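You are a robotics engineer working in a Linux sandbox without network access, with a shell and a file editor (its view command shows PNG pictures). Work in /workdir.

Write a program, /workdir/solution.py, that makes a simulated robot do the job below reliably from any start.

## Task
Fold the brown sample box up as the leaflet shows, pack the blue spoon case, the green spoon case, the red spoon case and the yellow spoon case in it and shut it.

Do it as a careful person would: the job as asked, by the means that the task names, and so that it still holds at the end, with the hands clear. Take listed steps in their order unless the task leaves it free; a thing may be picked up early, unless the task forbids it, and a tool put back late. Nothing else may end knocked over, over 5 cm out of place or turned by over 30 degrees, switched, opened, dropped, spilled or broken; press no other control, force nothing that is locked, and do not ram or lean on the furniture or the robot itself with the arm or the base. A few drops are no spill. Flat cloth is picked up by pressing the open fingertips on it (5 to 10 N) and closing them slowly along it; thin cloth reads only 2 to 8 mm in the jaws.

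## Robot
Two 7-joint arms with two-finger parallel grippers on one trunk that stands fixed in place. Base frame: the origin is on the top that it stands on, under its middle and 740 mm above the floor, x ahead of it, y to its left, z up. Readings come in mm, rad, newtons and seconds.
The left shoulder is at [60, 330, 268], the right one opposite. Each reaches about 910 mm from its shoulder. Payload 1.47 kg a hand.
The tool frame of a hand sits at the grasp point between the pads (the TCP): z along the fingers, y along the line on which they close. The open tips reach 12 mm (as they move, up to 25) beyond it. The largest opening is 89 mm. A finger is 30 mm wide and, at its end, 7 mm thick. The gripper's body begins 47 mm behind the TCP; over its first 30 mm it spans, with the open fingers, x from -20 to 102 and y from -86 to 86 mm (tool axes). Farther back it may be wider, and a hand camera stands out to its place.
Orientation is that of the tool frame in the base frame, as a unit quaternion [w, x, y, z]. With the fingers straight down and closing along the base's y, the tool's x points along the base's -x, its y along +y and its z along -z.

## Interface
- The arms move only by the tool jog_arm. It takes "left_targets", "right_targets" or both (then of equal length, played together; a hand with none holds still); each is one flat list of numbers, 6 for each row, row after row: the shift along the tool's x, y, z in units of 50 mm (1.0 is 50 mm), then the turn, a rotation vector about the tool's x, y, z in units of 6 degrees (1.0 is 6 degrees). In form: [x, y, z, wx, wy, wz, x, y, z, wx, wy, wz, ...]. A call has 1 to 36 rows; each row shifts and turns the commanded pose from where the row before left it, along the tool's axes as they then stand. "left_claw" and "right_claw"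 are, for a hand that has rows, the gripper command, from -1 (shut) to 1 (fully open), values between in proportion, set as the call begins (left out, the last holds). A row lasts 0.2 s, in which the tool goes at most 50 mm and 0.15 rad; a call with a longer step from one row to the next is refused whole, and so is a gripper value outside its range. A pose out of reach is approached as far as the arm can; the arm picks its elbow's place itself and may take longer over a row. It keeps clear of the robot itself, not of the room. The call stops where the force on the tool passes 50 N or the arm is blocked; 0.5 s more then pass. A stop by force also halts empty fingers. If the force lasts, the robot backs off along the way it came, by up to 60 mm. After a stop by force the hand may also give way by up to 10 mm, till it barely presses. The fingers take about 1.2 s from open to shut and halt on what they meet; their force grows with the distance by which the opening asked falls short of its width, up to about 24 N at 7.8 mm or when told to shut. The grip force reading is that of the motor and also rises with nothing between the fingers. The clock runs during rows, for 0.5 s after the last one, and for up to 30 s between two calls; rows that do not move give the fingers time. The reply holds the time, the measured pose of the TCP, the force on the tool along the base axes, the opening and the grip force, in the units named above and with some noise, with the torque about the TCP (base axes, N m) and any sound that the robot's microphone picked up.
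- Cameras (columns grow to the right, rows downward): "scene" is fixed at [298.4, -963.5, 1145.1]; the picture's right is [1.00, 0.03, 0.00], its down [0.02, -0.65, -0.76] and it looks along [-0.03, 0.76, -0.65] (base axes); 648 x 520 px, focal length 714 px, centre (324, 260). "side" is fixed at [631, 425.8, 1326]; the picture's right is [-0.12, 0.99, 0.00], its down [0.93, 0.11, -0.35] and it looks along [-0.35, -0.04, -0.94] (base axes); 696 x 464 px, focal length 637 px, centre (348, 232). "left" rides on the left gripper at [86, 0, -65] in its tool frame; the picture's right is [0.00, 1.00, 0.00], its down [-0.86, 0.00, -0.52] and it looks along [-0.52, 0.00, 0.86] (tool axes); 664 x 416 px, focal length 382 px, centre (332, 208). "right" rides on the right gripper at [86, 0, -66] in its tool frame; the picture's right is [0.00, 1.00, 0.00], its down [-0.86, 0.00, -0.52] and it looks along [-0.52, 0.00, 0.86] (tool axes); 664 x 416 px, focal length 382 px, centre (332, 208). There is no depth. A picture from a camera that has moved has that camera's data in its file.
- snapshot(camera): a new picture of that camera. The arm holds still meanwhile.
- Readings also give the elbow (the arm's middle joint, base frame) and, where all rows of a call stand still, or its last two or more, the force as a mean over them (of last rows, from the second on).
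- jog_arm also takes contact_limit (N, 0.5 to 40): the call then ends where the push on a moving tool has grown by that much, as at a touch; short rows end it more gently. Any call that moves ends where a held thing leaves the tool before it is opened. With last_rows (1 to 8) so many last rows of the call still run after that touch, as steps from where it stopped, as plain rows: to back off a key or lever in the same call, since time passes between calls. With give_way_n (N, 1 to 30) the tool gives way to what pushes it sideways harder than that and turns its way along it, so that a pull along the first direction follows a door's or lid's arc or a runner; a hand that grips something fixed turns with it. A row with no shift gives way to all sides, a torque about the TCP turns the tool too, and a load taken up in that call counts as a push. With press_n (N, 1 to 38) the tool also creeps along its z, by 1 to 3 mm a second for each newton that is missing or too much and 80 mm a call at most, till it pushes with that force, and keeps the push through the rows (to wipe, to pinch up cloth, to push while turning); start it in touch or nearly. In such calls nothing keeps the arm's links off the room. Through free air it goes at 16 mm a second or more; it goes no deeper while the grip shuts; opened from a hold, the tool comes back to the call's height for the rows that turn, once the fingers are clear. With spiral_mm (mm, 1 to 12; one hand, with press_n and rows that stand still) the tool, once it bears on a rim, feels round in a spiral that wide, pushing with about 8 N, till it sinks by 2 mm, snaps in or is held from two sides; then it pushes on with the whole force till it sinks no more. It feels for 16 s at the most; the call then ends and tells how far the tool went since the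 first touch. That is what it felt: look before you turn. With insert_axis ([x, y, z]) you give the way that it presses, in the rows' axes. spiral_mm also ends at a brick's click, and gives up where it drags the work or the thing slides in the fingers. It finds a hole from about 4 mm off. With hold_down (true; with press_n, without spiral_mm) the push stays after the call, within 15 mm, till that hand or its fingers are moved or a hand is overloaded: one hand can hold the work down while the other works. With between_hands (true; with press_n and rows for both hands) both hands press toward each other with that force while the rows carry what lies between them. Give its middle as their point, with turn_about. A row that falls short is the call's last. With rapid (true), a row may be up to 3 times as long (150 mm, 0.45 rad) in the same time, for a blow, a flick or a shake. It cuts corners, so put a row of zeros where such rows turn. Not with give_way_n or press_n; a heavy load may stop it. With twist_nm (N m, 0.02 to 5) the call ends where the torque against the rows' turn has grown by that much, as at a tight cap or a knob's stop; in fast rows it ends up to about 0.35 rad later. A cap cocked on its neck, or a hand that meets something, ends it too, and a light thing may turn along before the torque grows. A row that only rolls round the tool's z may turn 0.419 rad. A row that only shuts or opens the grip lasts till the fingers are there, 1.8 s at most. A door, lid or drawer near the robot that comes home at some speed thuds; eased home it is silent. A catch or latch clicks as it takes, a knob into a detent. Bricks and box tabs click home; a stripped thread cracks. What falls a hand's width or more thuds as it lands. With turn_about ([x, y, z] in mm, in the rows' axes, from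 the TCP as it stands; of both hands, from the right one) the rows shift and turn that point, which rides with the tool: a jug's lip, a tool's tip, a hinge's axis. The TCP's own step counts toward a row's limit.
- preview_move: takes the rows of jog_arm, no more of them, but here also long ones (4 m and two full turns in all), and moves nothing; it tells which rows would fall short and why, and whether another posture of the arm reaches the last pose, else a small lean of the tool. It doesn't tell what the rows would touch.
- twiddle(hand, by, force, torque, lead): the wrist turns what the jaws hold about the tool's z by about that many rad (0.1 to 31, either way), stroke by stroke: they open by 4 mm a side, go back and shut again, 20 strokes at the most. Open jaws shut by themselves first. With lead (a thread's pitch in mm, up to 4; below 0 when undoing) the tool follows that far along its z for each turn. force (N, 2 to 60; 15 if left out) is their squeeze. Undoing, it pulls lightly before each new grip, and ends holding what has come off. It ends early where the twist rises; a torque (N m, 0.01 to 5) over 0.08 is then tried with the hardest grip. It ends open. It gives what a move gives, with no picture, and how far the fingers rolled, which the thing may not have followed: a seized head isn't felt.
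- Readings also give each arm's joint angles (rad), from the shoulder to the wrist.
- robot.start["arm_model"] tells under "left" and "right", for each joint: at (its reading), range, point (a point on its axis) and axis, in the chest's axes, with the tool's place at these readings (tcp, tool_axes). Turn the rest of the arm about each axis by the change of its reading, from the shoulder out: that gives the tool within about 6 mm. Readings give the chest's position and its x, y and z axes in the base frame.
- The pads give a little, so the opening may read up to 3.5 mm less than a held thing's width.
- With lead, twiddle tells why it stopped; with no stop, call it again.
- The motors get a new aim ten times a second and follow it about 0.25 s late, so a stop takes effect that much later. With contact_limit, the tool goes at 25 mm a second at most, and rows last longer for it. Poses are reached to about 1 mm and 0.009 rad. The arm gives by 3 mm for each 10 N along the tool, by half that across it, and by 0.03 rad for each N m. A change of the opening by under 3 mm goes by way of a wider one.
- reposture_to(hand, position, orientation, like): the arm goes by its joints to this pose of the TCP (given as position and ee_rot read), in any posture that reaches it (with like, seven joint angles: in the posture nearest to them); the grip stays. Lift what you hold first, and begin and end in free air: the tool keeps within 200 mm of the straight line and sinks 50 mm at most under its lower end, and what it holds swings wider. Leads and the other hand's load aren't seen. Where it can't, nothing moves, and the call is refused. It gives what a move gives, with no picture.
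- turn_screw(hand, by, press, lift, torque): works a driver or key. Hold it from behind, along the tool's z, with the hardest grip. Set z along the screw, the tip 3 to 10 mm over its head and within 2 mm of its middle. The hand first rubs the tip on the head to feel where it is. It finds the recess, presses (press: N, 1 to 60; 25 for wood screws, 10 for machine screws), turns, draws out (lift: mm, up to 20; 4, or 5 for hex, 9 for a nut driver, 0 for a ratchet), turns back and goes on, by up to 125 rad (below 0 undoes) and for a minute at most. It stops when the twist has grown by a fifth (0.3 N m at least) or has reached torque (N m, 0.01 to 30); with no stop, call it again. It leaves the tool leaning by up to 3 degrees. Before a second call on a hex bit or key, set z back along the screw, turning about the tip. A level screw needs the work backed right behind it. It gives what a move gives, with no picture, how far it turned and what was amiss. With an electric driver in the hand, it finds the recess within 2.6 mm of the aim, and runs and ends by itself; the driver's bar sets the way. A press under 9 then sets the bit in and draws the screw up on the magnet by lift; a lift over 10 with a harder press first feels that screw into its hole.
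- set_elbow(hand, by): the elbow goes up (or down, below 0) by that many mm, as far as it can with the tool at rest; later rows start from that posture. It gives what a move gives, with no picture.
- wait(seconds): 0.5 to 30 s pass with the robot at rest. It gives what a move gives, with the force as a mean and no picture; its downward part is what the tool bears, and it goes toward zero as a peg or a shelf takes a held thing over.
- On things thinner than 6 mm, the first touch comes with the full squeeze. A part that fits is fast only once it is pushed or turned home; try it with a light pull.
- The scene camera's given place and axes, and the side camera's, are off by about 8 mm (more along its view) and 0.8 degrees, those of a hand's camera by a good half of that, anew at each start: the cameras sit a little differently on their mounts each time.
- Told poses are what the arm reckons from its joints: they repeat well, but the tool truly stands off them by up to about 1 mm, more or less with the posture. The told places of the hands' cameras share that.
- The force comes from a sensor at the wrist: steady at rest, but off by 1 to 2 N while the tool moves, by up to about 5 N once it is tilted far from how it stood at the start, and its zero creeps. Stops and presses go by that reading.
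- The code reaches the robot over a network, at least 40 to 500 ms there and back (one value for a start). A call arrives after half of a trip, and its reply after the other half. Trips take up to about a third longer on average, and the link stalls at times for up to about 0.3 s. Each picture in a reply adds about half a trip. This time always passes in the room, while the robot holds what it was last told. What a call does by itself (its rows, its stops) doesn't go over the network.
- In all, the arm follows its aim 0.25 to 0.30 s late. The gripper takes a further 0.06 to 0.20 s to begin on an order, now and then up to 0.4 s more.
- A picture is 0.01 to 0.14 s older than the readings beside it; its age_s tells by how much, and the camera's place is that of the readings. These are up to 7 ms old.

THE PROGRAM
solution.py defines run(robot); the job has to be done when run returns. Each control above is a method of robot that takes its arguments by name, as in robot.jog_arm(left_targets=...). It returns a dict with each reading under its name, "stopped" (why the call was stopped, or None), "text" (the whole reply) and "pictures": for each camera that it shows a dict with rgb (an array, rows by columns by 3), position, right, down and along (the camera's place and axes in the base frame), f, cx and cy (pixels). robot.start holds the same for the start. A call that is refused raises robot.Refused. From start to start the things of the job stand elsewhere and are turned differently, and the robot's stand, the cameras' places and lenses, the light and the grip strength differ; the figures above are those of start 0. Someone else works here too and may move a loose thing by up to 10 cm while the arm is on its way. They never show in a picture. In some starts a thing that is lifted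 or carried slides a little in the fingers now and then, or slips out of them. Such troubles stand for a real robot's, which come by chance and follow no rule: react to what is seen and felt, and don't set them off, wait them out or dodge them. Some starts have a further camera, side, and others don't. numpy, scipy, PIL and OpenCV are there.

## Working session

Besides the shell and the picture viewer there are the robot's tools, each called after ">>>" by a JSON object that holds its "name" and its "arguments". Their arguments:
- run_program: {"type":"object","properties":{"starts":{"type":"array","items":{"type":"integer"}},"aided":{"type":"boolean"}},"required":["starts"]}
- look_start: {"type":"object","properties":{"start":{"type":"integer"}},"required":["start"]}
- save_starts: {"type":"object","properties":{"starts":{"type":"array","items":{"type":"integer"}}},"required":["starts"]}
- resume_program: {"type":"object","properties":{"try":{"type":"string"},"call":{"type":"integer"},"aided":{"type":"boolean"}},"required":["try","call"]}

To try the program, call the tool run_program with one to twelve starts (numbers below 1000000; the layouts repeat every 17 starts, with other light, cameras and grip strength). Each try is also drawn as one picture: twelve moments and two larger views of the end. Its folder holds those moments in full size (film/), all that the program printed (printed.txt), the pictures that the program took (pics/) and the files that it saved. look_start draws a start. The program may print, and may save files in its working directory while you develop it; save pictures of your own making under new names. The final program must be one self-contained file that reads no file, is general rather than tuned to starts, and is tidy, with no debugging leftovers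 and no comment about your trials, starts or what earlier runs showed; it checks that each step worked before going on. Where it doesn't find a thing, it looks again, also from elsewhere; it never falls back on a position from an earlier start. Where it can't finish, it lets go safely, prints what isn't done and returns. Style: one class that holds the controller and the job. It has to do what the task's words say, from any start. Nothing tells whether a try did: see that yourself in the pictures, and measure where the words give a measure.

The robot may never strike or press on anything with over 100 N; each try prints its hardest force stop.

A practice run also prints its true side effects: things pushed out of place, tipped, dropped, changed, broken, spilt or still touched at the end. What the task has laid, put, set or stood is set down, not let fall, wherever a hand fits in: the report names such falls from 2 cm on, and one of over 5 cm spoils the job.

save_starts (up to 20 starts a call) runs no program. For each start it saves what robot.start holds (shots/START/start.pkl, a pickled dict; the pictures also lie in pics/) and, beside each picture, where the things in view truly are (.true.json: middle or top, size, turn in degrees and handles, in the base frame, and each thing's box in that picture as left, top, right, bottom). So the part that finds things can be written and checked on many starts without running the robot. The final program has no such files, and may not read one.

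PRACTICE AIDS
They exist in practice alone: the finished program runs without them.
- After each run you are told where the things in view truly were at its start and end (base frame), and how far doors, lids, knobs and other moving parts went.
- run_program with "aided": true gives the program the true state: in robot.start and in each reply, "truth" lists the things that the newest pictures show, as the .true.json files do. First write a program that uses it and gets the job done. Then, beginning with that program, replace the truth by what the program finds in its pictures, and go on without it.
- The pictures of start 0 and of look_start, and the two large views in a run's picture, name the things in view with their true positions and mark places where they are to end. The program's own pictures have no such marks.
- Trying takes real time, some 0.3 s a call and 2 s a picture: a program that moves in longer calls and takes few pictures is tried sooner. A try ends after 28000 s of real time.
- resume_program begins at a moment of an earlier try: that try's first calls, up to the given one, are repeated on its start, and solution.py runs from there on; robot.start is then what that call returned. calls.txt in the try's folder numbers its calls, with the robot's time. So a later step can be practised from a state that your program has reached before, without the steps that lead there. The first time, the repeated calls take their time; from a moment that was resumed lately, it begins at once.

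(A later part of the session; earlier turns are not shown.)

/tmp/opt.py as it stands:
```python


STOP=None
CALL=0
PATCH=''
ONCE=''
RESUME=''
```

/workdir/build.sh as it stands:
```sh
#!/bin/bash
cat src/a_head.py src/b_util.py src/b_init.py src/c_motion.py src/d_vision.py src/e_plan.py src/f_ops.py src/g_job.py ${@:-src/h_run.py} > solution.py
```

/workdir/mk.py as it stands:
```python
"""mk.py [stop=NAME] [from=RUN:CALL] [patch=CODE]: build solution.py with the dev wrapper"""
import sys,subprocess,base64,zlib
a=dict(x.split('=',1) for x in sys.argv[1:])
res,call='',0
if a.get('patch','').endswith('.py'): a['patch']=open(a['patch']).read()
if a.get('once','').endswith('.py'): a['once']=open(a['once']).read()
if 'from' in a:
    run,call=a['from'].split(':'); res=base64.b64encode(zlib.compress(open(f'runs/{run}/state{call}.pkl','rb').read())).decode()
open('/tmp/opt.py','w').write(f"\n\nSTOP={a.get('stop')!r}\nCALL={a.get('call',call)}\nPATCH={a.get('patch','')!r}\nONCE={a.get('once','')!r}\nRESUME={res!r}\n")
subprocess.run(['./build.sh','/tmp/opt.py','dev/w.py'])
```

```bash
cd /workdir; cat src/f_ops.py
```

```text
    def move_box(self, steps):
        """Slide the box by one leg of its way to a place that suits the next steps."""
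        failed = []
        self.grip(dict.fromkeys(HANDS, 0))
        while True:
            plan = self.plan_move(steps, failed)
            later = [placed(place, above(plan.pose, z)) for place in plan.leg[::-2] for z in (0, HOVER)]
            with suppress(NoWay):
                self.travel({plan.hand: placed(self.place, above(plan.pose, HOVER))}, later)
                break
            failed.append(plan.layer)
        self.confirm([plan.hand])
        (self.slide if self.done else self.drag)(plan.hand, plan.pose, plan.leg)
        self.let_go()
        self.locate([plan.hand])

    def slide(self, hand, pose, leg):
        """Pinch a wall and lead the box through these places, as far as the elbow keeps its posture."""
        self.pinch(hand, pose, 6 if 'front wall' in self.done else 1.5)
        pose = moved(pose, UP)
        for first in range(1, len(leg), 3):
            self.jog({hand: [placed(place, pose) for place in leg[first:first + 3]]}, step=14)
            self.place = leg[first:first + 3][-1]
            if norm(self.force(hand)[:2]) > 12:
                raise Trouble('the box is stuck')
            if self.gap(hand) < 1:
                raise Trouble('the box has slipped out of the fingers')
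            if norm(self.posture(hand, *stack([self.aim[hand]]))[0][3][0] - self.last[hand + '_elbow']) > 130:
                break

    def drag(self, hand, pose, leg):
        """Press the open fingers on the flat blank and draw it a stretch along these places; it lags behind them."""
        self.grip({hand: DRAG_GAP})
        self.press(hand, pose, 11)
        for self.place in [*leg[1:8], leg[:8][-1]]:
            with suppress(Trouble):  # fingers that catch end only this step
                self.go(hand, [level(pose, self.aim[hand][0][2])], step=14, limit=22)
            self.bear(hand, 11)

    # ------------------------------------------------------------------ touching the box

    def begin(self, way, hand):
        """Bring both hands over their first poses and make sure of the box's place."""
        self.grip(dict.fromkeys(HANDS, 0))
        self.travel({name: placed(self.place, above(poses[0], HOVER))
                     for name, poses in ((hand, way.work), (OTHER[hand], way.hold))})
        self.confirm(HANDS)

    def descend(self, hand, *poses):
        """Come straight down to a pose and go on through any further ones; a touch on the way stops the hand."""
        self.go(hand, [above(poses[0], self.aim[hand][0][2]), above(poses[0], min(HOVER, self.aim[hand][0][2]))])
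        self.tare(hand)
        self.go(hand, poses, step=5, limit=7)

    def bear(self, hand, newtons):
        """Bring the downward push of a hand to about this force."""
        for _ in range(9):
            missing = newtons - self.force(hand)[2]
            if -8 < missing < 3:
                return
            self.nudge(hand, -UP * np.clip(missing / 4, -3, 4), step=1)
        if self.force(hand)[2] < .7 * newtons:
            raise Trouble('the %s hand finds nothing to press on' % hand)

    def press(self, hand, pose, newtons):
        self.descend(hand, moved(pose, 7 * UP))
        self.go(hand, [moved(pose, UP)], step=1)
        self.bear(hand, newtons)

    def pinch(self, hand, pose, thickness):
        """Take hold of standing card that is at least this thick."""
        self.grip({hand: 24})
        self.descend(hand, moved(pose, -32 * pose[1][:, 2]), pose)
        self.grip({hand: 0})
        if not thickness < self.gap(hand) < thickness + 8:
            raise Trouble('the %s hand has not got the card' % hand)

    def let_go(self, hands=HANDS):
        """Open a pinch, ease off a press and rise."""
        low = [hand for hand in hands if self.aim[hand][0][2] < HOVER - 1]
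        self.grip({hand: 24 for hand in hands if 1 < self.gap(hand) < 18})
        if low:
            self.jog({hand: [moved(self.aim[hand], -10 * self.aim[hand][1][:, 2])] for hand in low}, step=5)
            self.rise(low)

    def catch_edge(self, hand, at, out, length, angle, newtons):
        """Set the fingertips on the table beside a low panel and push them against its edge."""
        self.descend(hand, at(length + 12, 4))
        self.go(hand, [at(length + 12, -.6)], step=.8)
        for _ in range(3):
            if self.force(hand)[2] < 1:
                self.nudge(hand, -.6 * UP)
        self.nudge(hand, -(6.5 + length * (1 - cos(angle))) * out, step=1)
        for _ in range(7):
            missing = newtons - self.force(hand) @ out
            if missing > 1.5:
                self.nudge(hand, -out * min(3, missing / 3), step=.5)

    def prise(self, hand, name, at, out, length, resting):
        """Catch the edge of a low panel by friction and bend its crease so far that it stays off the table."""
        for newtons in (12, 14, 10):
            self.catch_edge(hand, at, out, length, resting, newtons)
            angles = [resting] + [angle for angle in (9, 20, 34, 50) if angle > resting + 4]
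            for angle, goal in zip(angles, angles[1:]):
                start, edge = self.aim[hand], [out * cos(a) + UP * sin(a) for a in np.linspace(angle, goal, 6)]
                push = self.force(hand) @ edge[0]
                if push < 1.5:
                    break
                inward = np.clip((newtons - push) / 4, -1.5, 1.5) * edge[0]
                self.jog({hand: [moved(start, yaw(self.place[2]) @ (length * (edge[k] - edge[0]) - inward * k / 5))
                                 for k in range(1, 6)]})
            self.nudge(hand, 10 * (out + UP))
            self.go(hand, [at(length + 14, 45), above(at(length + 14, 45), HOVER)])
            resting = self.folds[name] = max(resting, 15 if push >= 1.5 else angle / 5)
            self.confirm([hand], slack=6)  # the push may have shifted the box
            if push >= 1.5:
                return
        raise Trouble('the edge slips off the fingers')

    def settle(self, name, least):
        """Rise, see how a crease stands, and note its step as done if it is bent far enough."""
        self.let_go()
        if name in ('back wall', 'lid'):
            self.overlook()
        self.look(HANDS, outcomes(name))
        if self.folds[name] < least:
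            raise Trouble('the %s stands at only %.0f degrees' % (name, self.folds[name]))
        self.done.add(name)

    # ------------------------------------------------------------------ the steps

    def crease(self, name, way, hand):
        """Lift a side, a wing or the flap and fold it right over, so that it springs back to upright."""
        at, length = way.at, way.length
        self.begin(way, hand)
        self.press(OTHER[hand], way.hold[0], 27)
        self.confirm([hand], slack=3)
        if self.folds.get(name, 0) < 25:
            self.prise(hand, name, at, way.out, length, max(0, self.folds.get(name, 0)))
        self.go(hand, [at(length + 14, 45), at(length + 14, 3)], step=15)
        radius, last = (33, 171) if 'side' in name else (28, 168 if 'wing' in name else 152)
        edge = length - 2.5 * ('wing' in name)
        path = [at(edge * cos(a) + 8, max(3, edge * sin(a) - 14.5)) for a in range(20, 81, 10)]
        path += [at(radius * cos(a) + 1.5 * sin(a) + 6.5 * min(1, (180 - a) / 30), 1.5 + radius * sin(a) - 1.5 * cos(a))
                 for a in np.linspace(90, last, 10)]
        self.go(hand, path, step=6, rest=SETTING // 3 if 'wing' in name else 1)
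        self.nudge(hand, 60 * UP, step=15)
        self.settle(name, 58 if name == 'flap' else 65)

    def tuck_ear(self, name, way, hand):
        """Sweep an ear round into the box, so that it springs back to square."""
        self.begin(way, hand)
        self.press(OTHER[hand], way.hold[0], 20)
        self.confirm([hand], slack=3)
        self.descend(hand, way.path[0])
        self.go(hand, way.path[1:], rest=SETTING if 'back' in name else 1)
        self.go(hand, way.path[-2:-10:-2])
        self.settle(name, 55)

    def roll_front(self, name, way, hand):
        """Stand the front wall up, roll its top over the ears, pinch the inner wall home and press its tabs in."""
        at, pad = way.at, way.pad
        self.begin(way, hand)
        self.press(OTHER[hand], way.hold[0], 27)
        self.confirm([hand], slack=3)
        if self.folds.get(name, 0) < 15:
            self.lift_front(hand, way)
        if self.folds[name] < 70:
            self.go(hand, [at(167, 110), at(167, 58)], gap=40)
            self.go(hand, [at(129, 68), at(99, 78)], step=6)
            self.go(hand, [pad(*point) for point in OVER_THE_TOP], gap=OVER_THE_TOP[0][2], step=6)
        else:
            last = pad(*OVER_THE_TOP[-1])
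            self.go(hand, [above(last, HOVER), last], gap=OVER_THE_TOP[0][2], step=20)
        for way_down in (DOWN_INSIDE, DOWN_INSIDE[3:], DOWN_INSIDE[3:]):
            for point in way_down:
                self.bear(OTHER[hand], 25)
                self.steer(hand, pad(*point), gap=point[2], step=3)
                if self.force(hand)[2] > 35:
                    raise Trouble('the inner wall jams')
            # The inner wall's edge has to ride over the floor, so the shutting fingers draw it up a little.
            for u, height in ((61, 5), (64, 8), (66, 11), (67, 15), (67, 20), (66, 26)):
                if self.gap(hand) > 12:
                    self.go(hand, [at(u, height)], gap=0, step=2, rest=3)
            thickness = self.gap(hand)
            self.grip({hand: 24 if thickness < 12 else 40})
            if thickness < 12:
                break
        if not 6 < thickness < 12:
            raise Trouble('the front wall is %.0f mm thick' % thickness)
        self.folds.update(ROLLED)
        self.let_go([hand])
        self.grip({hand: 0})
        self.confirm([hand], slack=6)
        self.press(hand, at(63.5, 52), 30)
        self.settle(name, 80)
        if not self.clicks and self.tries[name] < 2:
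            self.done.remove(name)
            raise Trouble('the tabs did not click home')

    def lift_front(self, hand, way):
        """Prise the inner wall's edge up, take it and bend the front wall once, so that it stays off the table."""
        at, raised = way.at, sum(self.folds.get(name, 0) for name in ('front wall', 'wall top', 'inner wall'))
        if raised < 30:
            self.prise(hand, 'wall top', way.edge, U, 52, max(0, raised))
        self.go(hand, [above(at(149, 40), self.aim[hand][0][2]), at(149, 40)], gap=60, rest=4)
        self.descend(hand, at(149, 1.5))
        # The outer finger rises with the edge, which would stick on it if it went level.
        self.go(hand, [at(85 + 52 * cos(a), max(2, 52 * sin(a) - 18)) for a in (20, 30, 40, 50)], step=4)
        self.go(hand, [at(114, 22)], gap=0, rest=5)
        if not 1.5 < self.gap(hand) < 9:
            raise Trouble('the inner wall did not stand up between the fingers')
        self.go(hand, [at(67 + 47 * cos(a), 21 + 47 * sin(a)) for a in range(10, 91, 10)] + [at(73, 62)], step=5)
        self.go(hand, [at(75, 74)], gap=40, rest=3)
        self.go(hand, [at(85, 110), at(167, 110)])
        self.folds.update({'front wall': 34.0, 'wall top': 26.0, 'inner wall': 6.0})
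        self.confirm([hand], slack=6)

    def pack(self, colour, way, hand):
        """Set a case down in its place in the box."""
        self.carry(colour, way.grasp, way.work[0], (6, 10, 0) if way.slot[0] < 0 else (0, 3.5, -3.5))
        self.cases[colour] = spread(self.place, way.slot[None])[0] + UP * (self.place[2] + 90)
        self.spot_cases([self.snap(hand)], [colour])
        if not self.note_packed(colour):
            raise Trouble('the %s case lies outside the box' % colour)
        self.vacant.append(way.grasp.case)

    def draw_out(self, colour):
        """Take a case by its ends, as its sides cannot be got at, and set it down where a packed one stood."""
        others = np.reshape([case for name, case in self.cases.items() if name != colour], (-1, 3))
        spots = [spot for spot in self.vacant if np.all(norm((others - spot)[:, :2]) > 70)]
        for spot, grasp, turn in itertools.product(spots, self.grasps(colour, CASE_LENGTH), (90, -90)):
            goal = placed(spot + UP * turn, grasp.held)
            if self.can_grasp(grasp.hand, goal, CASE_LENGTH):
                self.carry(colour, grasp, goal)
                self.cases[colour] = spot
                return
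        raise Trouble('the %s case cannot be reached' % colour)

    def carry(self, colour, grasp, goal, asides=()):
        """Take a case and set it down; if that fails, put it back.

        With offsets along u at which it may come down, the goal is a pose of the box frame.
        """
        def target():
            return placed(self.place, goal) if asides else goal

        hand, taken = grasp.hand, self.take(colour, grasp)
        self.load[hand] = 12.0
        try:
            self.rise([hand])
            self.travel({hand: above(target(), HOVER)}, [target()])
            if asides:
                self.confirm([hand])
            self.set_down(colour, hand, target(), asides or (0,))
        except Trouble as trouble:
            if self.gap(hand) > 10:
                self.put_back(colour, hand, taken)
            raise Trouble(str(trouble))
        finally:
            self.load[hand] = 0.0
        self.rise([hand])

    def put_back(self, colour, hand, pose):
        """Set the held case down where it was taken or, if the arm cannot get there, on whatever is under it."""
        with suppress(Trouble):
            self.rise([hand])
            self.travel({hand: above(pose, HOVER)})
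            return self.set_down(colour, hand, pose, (0, 4, -4))
        if self.gap(hand) > 10:
            self.touch_down(hand, level(self.aim[hand], pose[0][2] - 3))
            self.grip({hand: self.gap(hand) + 8})

    def touch_down(self, hand, pose):
        """Go down toward a pose till the hand or its load touches something; gives the height that is left."""
        with suppress(Trouble):
            self.jog({hand: [pose]}, step=5, limit=6)
        return self.pose(hand)[0][2] - pose[0][2]

    def take(self, colour, grasp):
        """Look at a case from close by and shut the fingers on it; gives the pose in which it was taken."""
        hand, play = grasp.hand, GRASP_PLAY / (2 if self.tries[colour] % 4 == 2 else 1)
        self.grip(dict.fromkeys(HANDS, 0))
        self.travel({hand: self.approach(grasp.pose)}, [grasp.pose])
        self.grip({hand: grasp.width + play})
        if not self.spot_cases([self.snap(hand)], [colour]) and self.tries[colour] % 2 == 0:
            del self.cases[colour]
            raise Trouble('the %s case is not where it was' % colour)
        shift = self.cases[colour] - grasp.case
        shift[2] = wrap(shift[2], 180)
        if abs(shift).max() > 12:
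            raise Trouble('the %s case has moved' % colour)
        pose = placed(grasp.case * (1, 1, 0) + shift, moved(grasp.pose, grasp.case * (-1, -1, 0)))
        del self.cases[colour]
        self.jog({hand: [self.approach(pose), moved(pose, -30 * pose[1][:, 2])]}, step=20)
        if 2 < self.touch_down(hand, pose) < 9:  # a finger may rest on a neighbour or on a rim
            self.grip({hand: grasp.width + 5})
            self.touch_down(hand, pose)
        if self.pose(hand)[0][2] > pose[0][2] + 7:
            raise Trouble('the fingers do not get down beside the %s case' % colour)
        self.grip({hand: 0})
        if not 14 < self.gap(hand) < grasp.width + 5:
            self.grip({hand: grasp.width + play})
            raise Trouble('the %s case is not in the fingers' % colour)
        return pose

    def note_packed(self, colour):
        """Note a case as packed if it lies within the box's walls."""
        spot = (self.cases[colour] - self.place) * (1, 1, 0) @ yaw(self.place[2])
        if 'front wall' in self.done and -58 < spot[0] < 50 and abs(spot[1]) < 80:
            self.packed.append(spot)
            self.done.add(colour)
        return colour in self.done

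    def set_down(self, colour, hand, pose, asides):
        """Lower the held case, at the first offset where it gets down, shift it to its place and let go of it."""
        for aside in asides:
            start = moved(pose, aside * heading(self.place[2]))
            self.jog({hand: [above(self.aim[hand], HOVER), above(start, HOVER)]})
            if self.gap(hand) > 10:
                self.touch_down(hand, moved(start, -UP))
            if self.gap(hand) <= 10:
                raise Trouble('the case has slipped out')
            height = self.pose(hand)[0][2]
            if height < pose[0][2] + (13 if self.tries[colour] < 2 else 22):  # at last it may lie on another case
                if aside:
                    across = [level(start, height + 1.5), level(pose, height + 1.5), level(pose, height)]
                    self.jog({hand: across}, step=2)
                return self.grip({hand: self.gap(hand) + 8})
        raise Trouble('something is in the way of the case')

    def raise_back(self, name, way, hand):
        """Lift the lid by its flap, then push it up till the back wall stands, which creases both."""
        self.begin(way, hand)
        self.pinch(OTHER[hand], way.hold[0], 6)
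        self.confirm([hand], slack=3)
        if self.lid_height() < 50:
            self.descend(hand, way.ears[0])
            self.go(hand, way.ears[1:], step=10)  # ears that stick out would block the wall
            self.rise([hand])
        if self.lid_height() < 25:
            self.done.remove('flap')  # it has to be creased anew if it cannot be taken
            self.pinch(hand, way.pinch[0], 1.5)
            self.done.add('flap')
            self.go(hand, way.pinch[1:] + way.pinch[-2:3:-1], step=10)
            self.grip({hand: 30})
            self.jog({hand: [moved(self.aim[hand], -56 * self.aim[hand][1][:, 2])]})
            self.folds.update({'back wall': 7.0, 'lid': 8.0})
        self.go(hand, [above(way.work[2], 135)], gap=0)
        self.descend(hand, way.work[2])
        self.go(hand, way.push, step=10)
        self.go(hand, [moved(pose, -3 * U) for pose in way.push[-4:4:-2]])
        self.nudge(hand, -40 * U)
        self.settle(name, 18)

    def shut_lid(self, name, way, hand):
        """Push the lid over against a hand that stops the box, tuck the flap in with that hand, press the lid home."""
        other, press, stop = OTHER[hand], way.press, way.stop
        self.begin(way, hand)
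        self.grip({hand: 84, other: 80})
        self.descend(other, way.hold[0])
        self.go(other, [stop(69, 33.5)], step=5)
        self.descend(hand, way.work[0])
        self.go(hand, way.push, step=10)
        self.go(hand, [press(55, -15), press(62, -5), press(68)], step=5)
        self.go(other, [stop(92, 35), stop(92, 98), stop(76, 93)], step=10)
        self.go(other, [stop(67, 80), stop(59, 73), stop(53, 68)], step=3)
        self.go(hand, [press(76)], step=1.5, limit=12)
        self.go(other, [stop(80, 72), stop(90, 85)], step=8)
        for angle in (80, 84, 87, 90, 92):
            self.go(hand, [press(angle)], step=1.5)
            if self.force(hand)[2] > 12:
                raise Trouble('the lid jams at %d degrees' % angle)
        self.last = self.robot.wait(seconds=5)
        self.nudge(hand, 12 * UP - 2 * U, step=2)
        self.nudge(hand, 40 * UP - 20 * U, step=6)
        self.settle(name, 84)
```

```bash
cd /workdir; cat src/g_job.py src/h_run.py; cat dev/w.py | head -80
```

```text
    # ------------------------------------------------------------------ the job

    def survey(self):
        """Look round the table, find the box and the cases, and map what else stands there."""
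        self.grip(dict.fromkeys(HANDS, 0))
        triples = []
        for hand, gain in self.views(AREA):
            triples.append(self.stereo(hand))
            if gain < .05 or len(triples) > 7:
                break
        shots = [triple[0] for triple in triples]
        self.balance(shots)
        if self.search(shots) < .4:
            self.find_box()
        self.fit(shots, reaches=(24, 12, 6))
        self.spot_cases(shots, HUES)
        self.map_room(triples)
        self.map_room(triples + self.calibrate(shots))
        self.find_cases(set(HUES) - set(self.spot_cases(shots, HUES)))

    def calibrate(self, shots=()):
        """Find how each hand's camera sits from pictures of the box from several sides; gives those pictures."""
        outline = spread(self.place, edges(self.folds)) * (1, 1, 0)
        triples = [self.stereo(hand) for hand in HANDS
                   for _, gain in itertools.islice(self.views(outline, [hand], again=.5), 2) if gain > .25]
        own = [triple[0] for triple in triples]
        share = self.fit([*shots, *own], list(self.folds), (12, 12, 6, 4), calibrate=True)
        self.calibrated = len(own) == 4 and share > .6
        return triples

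    def loose(self):
        """The creases whose angles the box's silhouette tells."""
        held = ROLLED if self.folds.get('inner wall', 0) > 80 else ()
        return [name for name, angle in self.folds.items() if name not in held and not ('ear' in name and angle > 70)]

    def lid_height(self, state=()):
        folds = {**self.folds, **dict(state)}
        return lid_end(folds.get('back wall', 0), folds.get('lid', 0))[2]

    def look(self, hands, states=({},), strides=(), doubt=0.0, **options):
        """Fit the box to new pictures, in the best of some states of its creases; raises if it is not seen there."""
        high = [hand for hand in hands if self.aim[hand][0][2] > max(map(self.lid_height, states)) + 40]
        shots, known = [self.snap(hand) for hand in high or hands], (self.place, self.folds)
        self.scan(shots, states, strides)
        start = self.place, self.folds
        share = self.fit(shots, self.loose(), doubt=doubt, **options)
        if share < .8 and not strides:  # it may have been shoved farther than that fit reaches
            near, (self.place, self.folds) = (self.place, self.folds), start
            wide = self.fit(shots, self.loose(), (24, 12, 6, 4), doubt=doubt)
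            if wide < share + .12:
                self.place, self.folds = near
            else:
                share = wide
        if share < (.55 if strides else .45):
            self.place, self.folds = known
            raise Trouble('the box is not where it was')

    def confirm(self, hands, slack=10.0):
        """Make sure that the box has stayed in its place, as far as these hands' cameras show it."""
        place, back, tall = self.place, {hand: [self.aim[hand]] for hand in hands}, self.lid_height() > 60
        if tall:
            self.overlook(hands)
        self.look(hands, doubt=1.0, slack=slack, reaches=(12, 6, 4) if slack > 5 else (6, 4))
        if norm((self.place - place) * (1, 1, 2)) > 15:
            raise Trouble('the box has moved')
        if tall:
            self.jog(back, step=25)

    def locate(self, hands=HANDS, states=()):
        """Find the box again after it may have moved."""
        states = [{}, *states, *outcomes('back wall') * bool(self.lid_height() > 60)]
        try:
            self.overlook(hands)
            self.look(hands, states, STRIDES, reaches=(24, 12, 6, 4))
        except Trouble:
            self.find_box(states)

    def find_box(self, states=({},)):
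        """Look for the box from where the hands are, then from elsewhere."""
        place, folds, shots = self.place, self.folds, []
        near = [self.discs(spread(place, edges(folds, spacing=80)) * (1, 1, 0), 60)] if self.calibrated else []
        for hand, _ in itertools.chain([(hand, 0) for hand in HANDS],
                                       *(itertools.islice(self.views(area), 5) for area in [*near, AREA])):
            shots = shots[-3:] + [self.snap(hand)]
            if len(shots) > 1 and self.search(shots) > .3:
                found = []
                for self.place in [place] * len(near) + [self.place + UP * turn for turn in (0, 90, 180, 270)]:
                    self.folds = folds
                    found.append((self.scan(shots, states, STRIDES) * (1 if found else 1.03), self.place, self.folds))
                _, self.place, self.folds = max(found, key=lambda option: option[0])
                if self.fit(shots, self.loose(), (24, 12, 6, 4)) > .6:
                    return
            self.place, self.folds = place, folds
        raise Trouble('the box is nowhere to be seen')

    def find_cases(self, colours):
        """Look for cases, first round the others and then all over the table."""
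        near = [self.discs(np.array(list(self.cases.values())) * (1, 1, 0), 80)] if self.cases else []
        views = itertools.chain(*(itertools.islice(self.views(area), 4) for area in near),
                                itertools.islice(self.views(AREA), 9))
        while colours:
            hand, _ = next(views, (None, 0))
            if not hand:
                break
            colours = colours - set(self.spot_cases([self.snap(hand)], colours))
        if colours - set(self.cases):
            raise Trouble('a case is nowhere to be seen: ' + ', '.join(colours))

    def attempt(self, steps):
        """Do the next step in the way that has most room, or move the box where there is none."""
        name, stances, act = steps[0]
        self.find_cases(set(HUES) - set(self.cases) - self.done)
        if name in HUES and self.note_packed(name):
            return
        if name == 'back wall' and self.folds.get(name, 0) > 30:
            return self.done.add(name)
        if name in HUES and (self.tries[name] == 5 or not self.grasps(name)):
            self.draw_out(name)
        for _ in range(10):
            margins, options = self.leeway(name, stances(name), self.place[None], enough=99)
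            ranked = sorted((self.effort(*option) - 4 * min(margin, 20), number)
                            for number, (margin, option) in enumerate(zip(margins[:, 0], options)) if margin > 0)
            if ranked and not self.is_barred(self.place[None])[0]:
                for _, number in np.roll(ranked[:4], -(self.tries[name] // 2), axis=0):
                    with suppress(NoWay):
                        return act(name, *options[int(number)])
                self.barred.append(self.place)
            self.move_box(steps)
            if not self.calibrated:
                self.calibrate()
        raise Trouble('the box does not come to a place where the %s can be reached' % name)

    def effort(self, way, hand):
        """How far the arms have to turn to take up a stance."""
        return sum(5 * abs(self.posture(name, *stack([placed(self.place, poses[0])]))[1][0] - self.joints(name)).sum()
                   for name, poses in ((hand, way.work), (OTHER[hand], way.hold)) if poses)

    def withdraw(self):
        """Let go and rise, whatever the hands were doing; a hand that holds the box down goes last."""
        for hand in sorted(HANDS, key=lambda hand: -self.gap(hand)):
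            with suppress(Trouble):
                if 1 < self.gap(hand) < 45 and self.aim[hand][0][2] < HOVER - 1:
                    self.grip({hand: self.gap(hand) + 16})
                self.let_go([hand])

    def recover(self, name, trouble):
        """Get ready for another try at a step: where there was no place for it, with less room kept round the arms."""
        self.tries[name] += 1
        if self.tries[name] > 8:
            raise trouble
        print('Trying the %s again: %s.' % (name, trouble))
        if isinstance(trouble, NoPlace):
            self.daring = min(self.daring + 5, 10)
        self.withdraw()
        self.locate(HANDS, outcomes(name) + outcomes(self.steps()[0][0]) * (name == 'back wall'))
        self.barred = [self.place] if self.tries[name] == 4 else []

    def run(self):
        try:
            self.survey()
            while steps := self.steps():
                steps = steps if self.done else self.opening(steps)
                name = steps[0][0]
                try:
                    self.attempt(steps)
                    self.barred, self.daring = [], 0
                except (Trouble, self.robot.Refused) as trouble:
                    self.recover(name, trouble)
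            print('The box is folded, packed and shut.')
        except Exception as trouble:
            print('Not done: %s (%s).' % (', '.join(step[0] for step in self.steps()), trouble))
            self.withdraw()
            with suppress(Trouble):
                self.overlook()


def run(robot):
    Job(robot).run()


import base64, pickle, sys, time, zlib, traceback
np.set_printoptions(precision=1, suppress=True, linewidth=250)
SH={'left front ear':'LFE','right front ear':'RFE','left back ear':'LBE','right back ear':'RBE','left side':'LS','right side':'RS','front wall':'FW','wall top':'WT','inner wall':'IW','back wall':'BW','lid':'LID','lid flap':'FL','left lid wing':'LW','right lid wing':'RW','flap':'FL','left wing':'LW','right wing':'RW'}
LOG=open('log.txt','w')
def log(*a): print(*a,file=LOG,flush=True)
class Spy:
    def __init__(s,r): s.r=r; s.start=r.start; s.Refused=r.Refused; s.n=0; s.job=None; s.T={}; s.t=0; s.trace=None
    def __getattr__(s,name):
        f=getattr(s.r,name)
        def call(**k):
            fr=sys._getframe(1); st=[]
            while fr and fr.f_code.co_name!='run':
                if fr.f_code.co_name not in('jog','go','nudge','<listcomp>','<genexpr>','attempt','follow','views'): st.append(fr.f_code.co_name)
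                fr=fr.f_back
            s.n+=1
            try: o=f(**k)
            except s.Refused as e: log(s.n,'REFUSED',e); s.n-=1; raise
            j=s.job; w='/'.join(list(dict.fromkeys(st[::-1]))[-3:])
            if name=='preview_move': log(s.n,'PREVIEW',o['text']); return o
            if name=='snapshot':
                for t in o.get('truth',[]): s.T[t['name']]=t
                s.seen={t['name'] for t in o.get('truth',[])}
                log(s.n,'snap',k['camera'],w)
            else:
                s.t=o['time_s']; pl=j.place if j.place is not None and 'survey' not in st else np.zeros(3); out=[]
                for h in HANDS:
                    mv=k.get('hand')==h or any(k.get(h+'_targets',[])) or h+'_claw' in k; F=(np.array(o[h+'_ft_force'])-j.zero[h])@yaw(pl[2])
                    if mv: out.append('%s %s F%s g%.1f'%(h[0].upper(),(np.array(o[h+'_position'])-pl*(1,1,0))@yaw(pl[2]),F,o[h+'_finger_gap']))
                    elif norm(F)>4: out.append('%s F%s'%(h[0],F))
                snd=[l for l in o['text'].splitlines() if 'sound' in l.lower() or 'heard' in l.lower() or 'micro' in l.lower()]
                log(s.n,'%.0fs'%s.t,name[:3],w,*out,o['stopped'] or '',*snd)
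                if s.trace and s.trace in st and 'press' not in st and 'prise' not in st:
                    p=s.r.snapshot(camera='scene'); s.n+=1
                    for t in p.get('truth',[]): s.T[t['name']]=t
                    log(s.n,'snap scene'); log('  TRC',j.truth())
            return o
        return call
class Dev(Job):
    def truth(s):
        T=s.robot.T; b=T.get('brown sample box')
        if not b: return ''
        tp=np.array([*b['centre'][:2],b['yaw']-90]); e=s.place-tp; e[2]=wrap(e[2],180); e=np.r_[(e*(1,1,0))@yaw(s.place[2])[:,:2],e[2]]
        return 'ERR %s tilt %s '%(e,b['tilt'])+' '.join(f"{SH[n[17:]]}={t['now']:.0f}" for n,t in T.items() if 'now' in t and n[17:] in SH and abs(t['now'])>.5)
    def chart(s,points,inside): s.things=points; Job.chart(s,points,inside)
    def fit(s,*a,**k):
        r=Job.fit(s,*a,**k); log('  FIT %.2f'%r,s.place,' '.join('%s=%.0f'%(SH.get(n,n),v) for n,v in s.folds.items() if abs(v)>.5 and n in SH)); t=s.truth()
        if t: log('  TRU',t)
        return r
    def sight_case(s,shot,c,*a):
        r=Job.sight_case(s,shot,c,*a); s.sc[c]=max(s.sc.get(c,0),r[0]); return r
    def spot_cases(s,shots,colours,*a,**k):
        s.sc={}
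        r=Job.spot_cases(s,shots,colours,*a,**k)
        for c in colours:
            t=s.robot.T.get(c+' spoon case'); si=[]
            log('  CASE',c,s.cases.get(c) if c in r else None,'%.2f'%s.sc.get(c,0),'true',t and (t['centre'],t['yaw'],t['tilt']))
        return r
    def plan_move(s,steps,*a):
        t=time.time(); o=Job.plan_move(s,steps,*a); log('  MOVE',steps[0][0],o.hand,o.pose[0],o.pose[1][:,0],o.leg[0],'->',o.leg[-1],len(o.leg),'cost %.0f'%o.cost,'%.0fs'%(time.time()-t)); return o
    def travel(s,*a,**k):
        try: return Job.travel(s,*a,**k)
        except NoWay as e: log('  NOWAY',e); raise
    def attempt(s,steps):
        d={k:v for k,v in s.__dict__.items() if k not in('robot','field','ground','last','survey','go')}
        pickle.dump(d,open('state%d.pkl'%s.robot.n,'wb')); log('== STEP',steps[0][0],'call',s.robot.n,'try',s.tries[steps[0][0]],'t %.0f'%s.robot.t,'real %.0f'%(time.time()-T0),'mem %.0f'%(__import__('resource').getrusage(0).ru_maxrss/1e3))
        if steps[0][0]==STOP: raise KeyboardInterrupt
        try: return Job.attempt(s,steps)
        except Trouble as e:
            log('!! TROUBLE',steps[0][0],e)
            if 'short' in str(e) or 'stopped' in str(e):
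                log('   TEXT',' | '.join(l for l in s.last['text'].split('\n') if not l.startswith(('left_','right_','chest','time'))))
                for h in HANDS: log('   ARM',h,s.pose(h)[0],'x',s.pose(h)[1][:,0],'q',(s.joints(h)*10).round()/10,'el',np.array(s.last[h+'_elbow']),'model el',s.posture(h,*stack([s.pose(h)]))[0][3][0])
            if ONCE: exec(ONCE,{**globals(),'j':s,'r':s.robot}); raise KeyboardInterrupt
            raise
T0=time.time()
def run(robot):
    r=Spy(robot)
    if RESUME:
```

```bash
cd /workdir; python mk.py; tail -30 dev/w.py
```

```text
    def travel(s,*a,**k):
        try: return Job.travel(s,*a,**k)
        except NoWay as e: log('  NOWAY',e); raise
    def attempt(s,steps):
        d={k:v for k,v in s.__dict__.items() if k not in('robot','field','ground','last','survey','go')}
        pickle.dump(d,open('state%d.pkl'%s.robot.n,'wb')); log('== STEP',steps[0][0],'call',s.robot.n,'try',s.tries[steps[0][0]],'t %.0f'%s.robot.t,'real %.0f'%(time.time()-T0),'mem %.0f'%(__import__('resource').getrusage(0).ru_maxrss/1e3))
        if steps[0][0]==STOP: raise KeyboardInterrupt
        try: return Job.attempt(s,steps)
        except Trouble as e:
            log('!! TROUBLE',steps[0][0],e)
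            if 'short' in str(e) or 'stopped' in str(e):
                log('   TEXT',' | '.join(l for l in s.last['text'].split('\n') if not l.startswith(('left_','right_','chest','time'))))
                for h in HANDS: log('   ARM',h,s.pose(h)[0],'x',s.pose(h)[1][:,0],'q',(s.joints(h)*10).round()/10,'el',np.array(s.last[h+'_elbow']),'model el',s.posture(h,*stack([s.pose(h)]))[0][3][0])
            if ONCE: exec(ONCE,{**globals(),'j':s,'r':s.robot}); raise KeyboardInterrupt
            raise
T0=time.time()
def run(robot):
    r=Spy(robot)
    if RESUME:
        j=Dev.__new__(Dev); j.__dict__.update(pickle.loads(zlib.decompress(base64.b64decode(RESUME)))); j.robot=r; j.__dict__.setdefault('barred',[]); j.__dict__.setdefault('clicks',0); j.__dict__.setdefault('daring',0); j.__dict__.setdefault('vacant',[]); j.last=robot.start; r.n=CALL
        if 'left_position' not in j.last or True: r.job=j; j.last=r.wait(seconds=.5)
        j.chart(j.things,np.zeros((0,3))); j.survey=lambda:None
        for h in HANDS:
            if norm(j.aim[h][0]-j.pose(h)[0])>15: j.aim[h]=j.pose(h); log('AIM RESET',h)
    else: j=Dev(r)
    r.job=j
    try: exec(PATCH,{**globals(),'j':j,'r':r}); j.run()
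    except KeyboardInterrupt: print('stopped')
    except Exception: print(traceback.format_exc()[-1500:]); log(traceback.format_exc())
    log('END t %.0f'%r.t,'real %.0f'%(time.time()-T0),'mem %.0f'%(__import__('resource').getrusage(0).ru_maxrss/1e3))
```

>>> {"name": "run_program", "arguments": {"starts": [83,100,80,97,77,76,70,69,71,72,73,74], "aided": true}}

```text
start 83: the program ran to its end; ended at 240 s after 154 calls; force stops 0; side effects: none; picture: runs/080_start83/film.png
truly, at the start (base frame, mm): brown sample box middle [169.0, 147.0, 2.0], turned -96.0 degrees; blue spoon case middle [141.0, -143.0, 14.0], turned -16.0 degrees; brown sample box inside top [171.0, 146.0, 3.0], turned -96.0 degrees; green spoon case middle [234.0, -175.0, 14.0], turned -21.0 degrees; red spoon case middle [165.0, -73.0, 14.0], turned -23.0 degrees; yellow spoon case middle [258.0, -105.0, 14.0], turned -17.0 degrees; box leaflet middle [548.0, 224.0, 133.0], turned -88.0 degrees; brown sample box lid flap middle [424.0, 121.0, 2.0], turned to 0.0 degrees (shut 90.0, open 0.0); brown sample box lid middle [344.0, 129.0, 2.0], turned to -0.0 degrees (shut 90.0, open 0.0); brown sample box left lid wing middle [357.0, 233.0, 2.0], turned to 0.0 degrees (shut 90.0, open 0.0); brown sample box right lid wing middle [336.0, 25.0, 2.0], turned to 0.0 degrees (shut 90.0, open 0.0); brown sample box back wall middle [259.0, 138.0, 2.0], turned to -0.0 degrees (shut 90.0, open 0.0); brown sample box left back ear middle [270.0, 252.0, 2.0], turned to 0.0 degrees (shut 90.0, open 0.0); blue t-shirt middle [331.0, -400.0, 22.0], its own corners (two of the hem, then the upper outer ends) [[491.0, -510.0, 40.0], [221.0, -501.0, 34.0], [174.0, -378.0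, 20.0], [469.0, -354.0, 36.0]], the middle of its top edge [296.0, -276.0, 44.0], 23% lying open; brown sample box right back ear middle [247.0, 23.0, 2.0], turned to 0.0 degrees (shut 90.0, open 0.0); laundry basket middle [335.0, -400.0, 25.0], turned -90.0 degrees
truly, at the end (base frame, mm): brown sample box middle [170.0, 146.0, 2.0], turned -96.0 degrees; blue spoon case middle [141.0, -143.0, 14.0], turned -16.0 degrees; brown sample box inside top [171.0, 146.0, 3.0], turned -96.0 degrees; green spoon case middle [234.0, -175.0, 14.0], turned -21.0 degrees; red spoon case middle [165.0, -73.0, 14.0], turned -23.0 degrees; yellow spoon case middle [258.0, -105.0, 14.0], turned -17.0 degrees; brown sample box left lid wing middle [356.0, 213.0, 19.0], turned to 92.4 degrees (shut 90.0, open 0.0); box leaflet middle [548.0, 224.0, 133.0], turned -88.0 degrees; brown sample box right lid wing middle [336.0, 23.0, 2.0], turned to 0.3 degrees (shut 90.0, open 0.0); brown sample box lid middle [344.0, 128.0, 2.0], turned to 0.0 degrees (shut 90.0, open 0.0); brown sample box lid flap middle [424.0, 119.0, 2.0], turned to 0.2 degrees (shut 90.0, open 0.0); brown sample box left back ear middle [271.0, 251.0, 2.0], turned to -0.0 degrees (shut 90.0, open 0.0); brown sample box right back ear middle [247.0, 22.0, 2.0], turned to 0.0 degrees (shut 90.0, open 0.0); brown sample box back wall middle [260.0, 136.0, 2.0], turned to -0.0 degrees (shut 90.0, open 0.0); brown sample box right side middle [158.0, 31.0, 2.0], turned to 0.0 degrees (shut 90.0, open 0.0); brown sample box left side middle [182.0, 260.0, 2.0], turned to 0.0 degrees (shut 90.0, open 0.0)
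truly, parts that move: brown sample box lid flap turns from 90 (shut) to 0 (open) degrees: 0 at the start, 0 to 0.2 on the way, 0.2 at the end; brown sample box lid turns from 90 (shut) to 0 (open) degrees: -0 at the start, -0 to 0.1 on the way, 0 at the end; brown sample box left lid wing turns from 90 (shut) to 0 (open) degrees: 0 at the start, 0 to 164.7 on the way, 92.4 at the end; brown sample box right lid wing turns from 90 (shut) to 0 (open) degrees: 0 at the start, 0 to 0.3 on the way, 0.3 at the end; brown sample box back wall turns from 90 (shut) to 0 (open) degrees: -0 at the start, -0.1 to -0 on the way, -0 at the end; brown sample box left back ear turns from 90 (shut) to 0 (open) degrees: 0 at the start, 0 to 0 on the way, -0 at the end; brown sample box right back ear turns from 90 (shut) to 0 (open) degrees: 0 at the start, 0 to 0 on the way, 0 at the end; brown sample box right side turns from 90 (shut) to 0 (open) degrees: 0 at the start, 0 to 0 on the way, 0 at the end
Trying the left side again: there is no place for the box where the left side can be reached.
Trying the left side again: there is no place for the box where the left side can be reached.
Trying the left side again: there is no place for the box where the left side can be reached.
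Trying the right side again: there is no place for the box where the right side can be reached.
Trying the right side again: there is no place for the box where the right side can be reached.
Trying the right side again: there is no place for the box where the right side can be reached.
Trying the left side again: there is no place for the box where the left side can be reached.
Trying the left side again: there is no place for the box where the left side can be reached.
Trying the left side again: there is no place for the box where the left side can be reached.
Trying the right side again: there is no place for the box where the right side can be reached.
Trying the right side again: there is no place for the box where the right side can be reached.
Trying the right side again: there is no place for the box where the right side can be reached.
Trying the left side again: there is no place for the box where the left side can be reached.
Trying the left side again: there is no place for the box where the left side can be reached.
Not done: right side, left side, left front ear, left back ear, right front ear, right back ear, front wall, right wing, flap, blue, green, red, yellow, back wall, lid (there is no place for the box where the left side can be reached).

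start 100: the program ran to its end; ended at 1178 s after 691 calls; force stops 0; side effects: case tray was pushed out of place; picture: runs/080_start100/film.png
truly, at the start (base frame, mm): brown sample box middle [169.0, 147.0, 2.0], turned -96.0 degrees; blue spoon case middle [141.0, -143.0, 14.0], turned -16.0 degrees; brown sample box inside top [171.0, 146.0, 3.0], turned -96.0 degrees; green spoon case middle [234.0, -175.0, 14.0], turned -21.0 degrees; red spoon case middle [165.0, -73.0, 14.0], turned -23.0 degrees; yellow spoon case middle [258.0, -105.0, 14.0], turned -17.0 degrees; box leaflet middle [548.0, 224.0, 133.0], turned -88.0 degrees; brown sample box lid flap middle [424.0, 121.0, 2.0], turned to 0.0 degrees (shut 90.0, open 0.0); brown sample box lid middle [344.0, 129.0, 2.0], turned to -0.0 degrees (shut 90.0, open 0.0); brown sample box left lid wing middle [357.0, 233.0, 2.0], turned to 0.0 degrees (shut 90.0, open 0.0); brown sample box right lid wing middle [336.0, 25.0, 2.0], turned to 0.0 degrees (shut 90.0, open 0.0); brown sample box back wall middle [259.0, 138.0, 2.0], turned to -0.0 degrees (shut 90.0, open 0.0); brown sample box left back ear middle [270.0, 252.0, 2.0], turned to 0.0 degrees (shut 90.0, open 0.0); brown sample box right back ear middle [247.0, 23.0, 2.0], turned to 0.0 degrees (shut 90.0, open 0.0); steel tray middle [200.0, -124.0, 6.0], turned -19.0 degrees; brown sample box left side middle [181.0, 261.0, 2.0], turned to 0.0 degrees (shut 90.0, open 0.0)
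truly, at the end (base frame, mm): brown sample box middle [259.0, 381.0, 2.0], turned -169.0 degrees; blue spoon case middle [307.0, 357.0, 13.0], turned 12.0 degrees; brown sample box inside top [260.0, 379.0, 3.0], turned -169.0 degrees; green spoon case middle [226.0, 341.0, 13.0], turned -169.0 degrees; red spoon case middle [294.0, 412.0, 13.0], turned -168.0 degrees; yellow spoon case middle [212.0, 396.0, 13.0], turned -169.0 degrees; brown sample box wall top middle [247.0, 443.0, 49.0], turned to 86.0 degrees (shut 90.0, open 0.0); brown sample box lid middle [261.0, 374.0, 48.0], turned to 93.0 degrees (shut 90.0, open 0.0); brown sample box back wall middle [272.0, 314.0, 25.0], turned to 87.3 degrees (shut 90.0, open 0.0); brown sample box lid flap middle [249.0, 435.0, 29.0], turned to 86.6 degrees (shut 90.0, open 0.0); brown sample box front wall middle [247.0, 447.0, 25.0], turned to 89.4 degrees (shut 90.0, open 0.0); brown sample box inner wall middle [248.0, 440.0, 26.0], turned to 93.1 degrees (shut 90.0, open 0.0); brown sample box right back ear middle [207.0, 306.0, 25.0], turned to 89.5 degrees (shut 90.0, open 0.0); brown sample box left back ear middle [335.0, 331.0, 25.0], turned to 89.4 degrees (shut 90.0, open 0.0); brown sample box right front ear middle [186.0, 431.0, 25.0], turned to 89.6 degrees (shut 90.0, open 0.0); brown sample box left front ear middle [309.0, 455.0, 25.0], turned to 89.6 degrees (shut 90.0, open 0.0)
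truly, parts that move: brown sample box lid flap turns from 90 (shut) to 0 (open) degrees: 0 at the start, 0 to 144.5 on the way, 86.6 at the end; brown sample box lid turns from 90 (shut) to 0 (open) degrees: -0 at the start, -0.4 to 93 on the way, 93 at the end; brown sample box left lid wing turns from 90 (shut) to 0 (open) degrees: 0 at the start, 0 to 167.5 on the way, 91.9 at the end; brown sample box right lid wing turns from 90 (shut) to 0 (open) degrees: 0 at the start, 0 to 165.4 on the way, 89.5 at the end; brown sample box back wall turns from 90 (shut) to 0 (open) degrees: -0 at the start, -0.5 to 90.6 on the way, 87.3 at the end; brown sample box left back ear turns from 90 (shut) to 0 (open) degrees: 0 at the start, -46.4 to 151.9 on the way, 89.4 at the end; brown sample box right back ear turns from 90 (shut) to 0 (open) degrees: 0 at the start, -63 to 155.7 on the way, 89.5 at the end; brown sample box left side turns from 90 (shut) to 0 (open) degrees: 0 at the start, 0 to 152.6 on the way, 89.2 at the end
Trying the right back ear again: there is no place for the box where the right back ear can be reached.
Trying the right back ear again: there is no place for the box where the right back ear can be reached.
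Trying the blue again: the blue case is not where it was.
Trying the green again: the green case is not where it was.
Trying the red again: the red case is not where it was.
Trying the yellow again: the yellow case is not where it was.
The box is folded, packed and shut.

start 80: the program ran to its end; ended at 1363 s after 725 calls; force stops 0; side effects: none; picture: runs/080_start80/film.png
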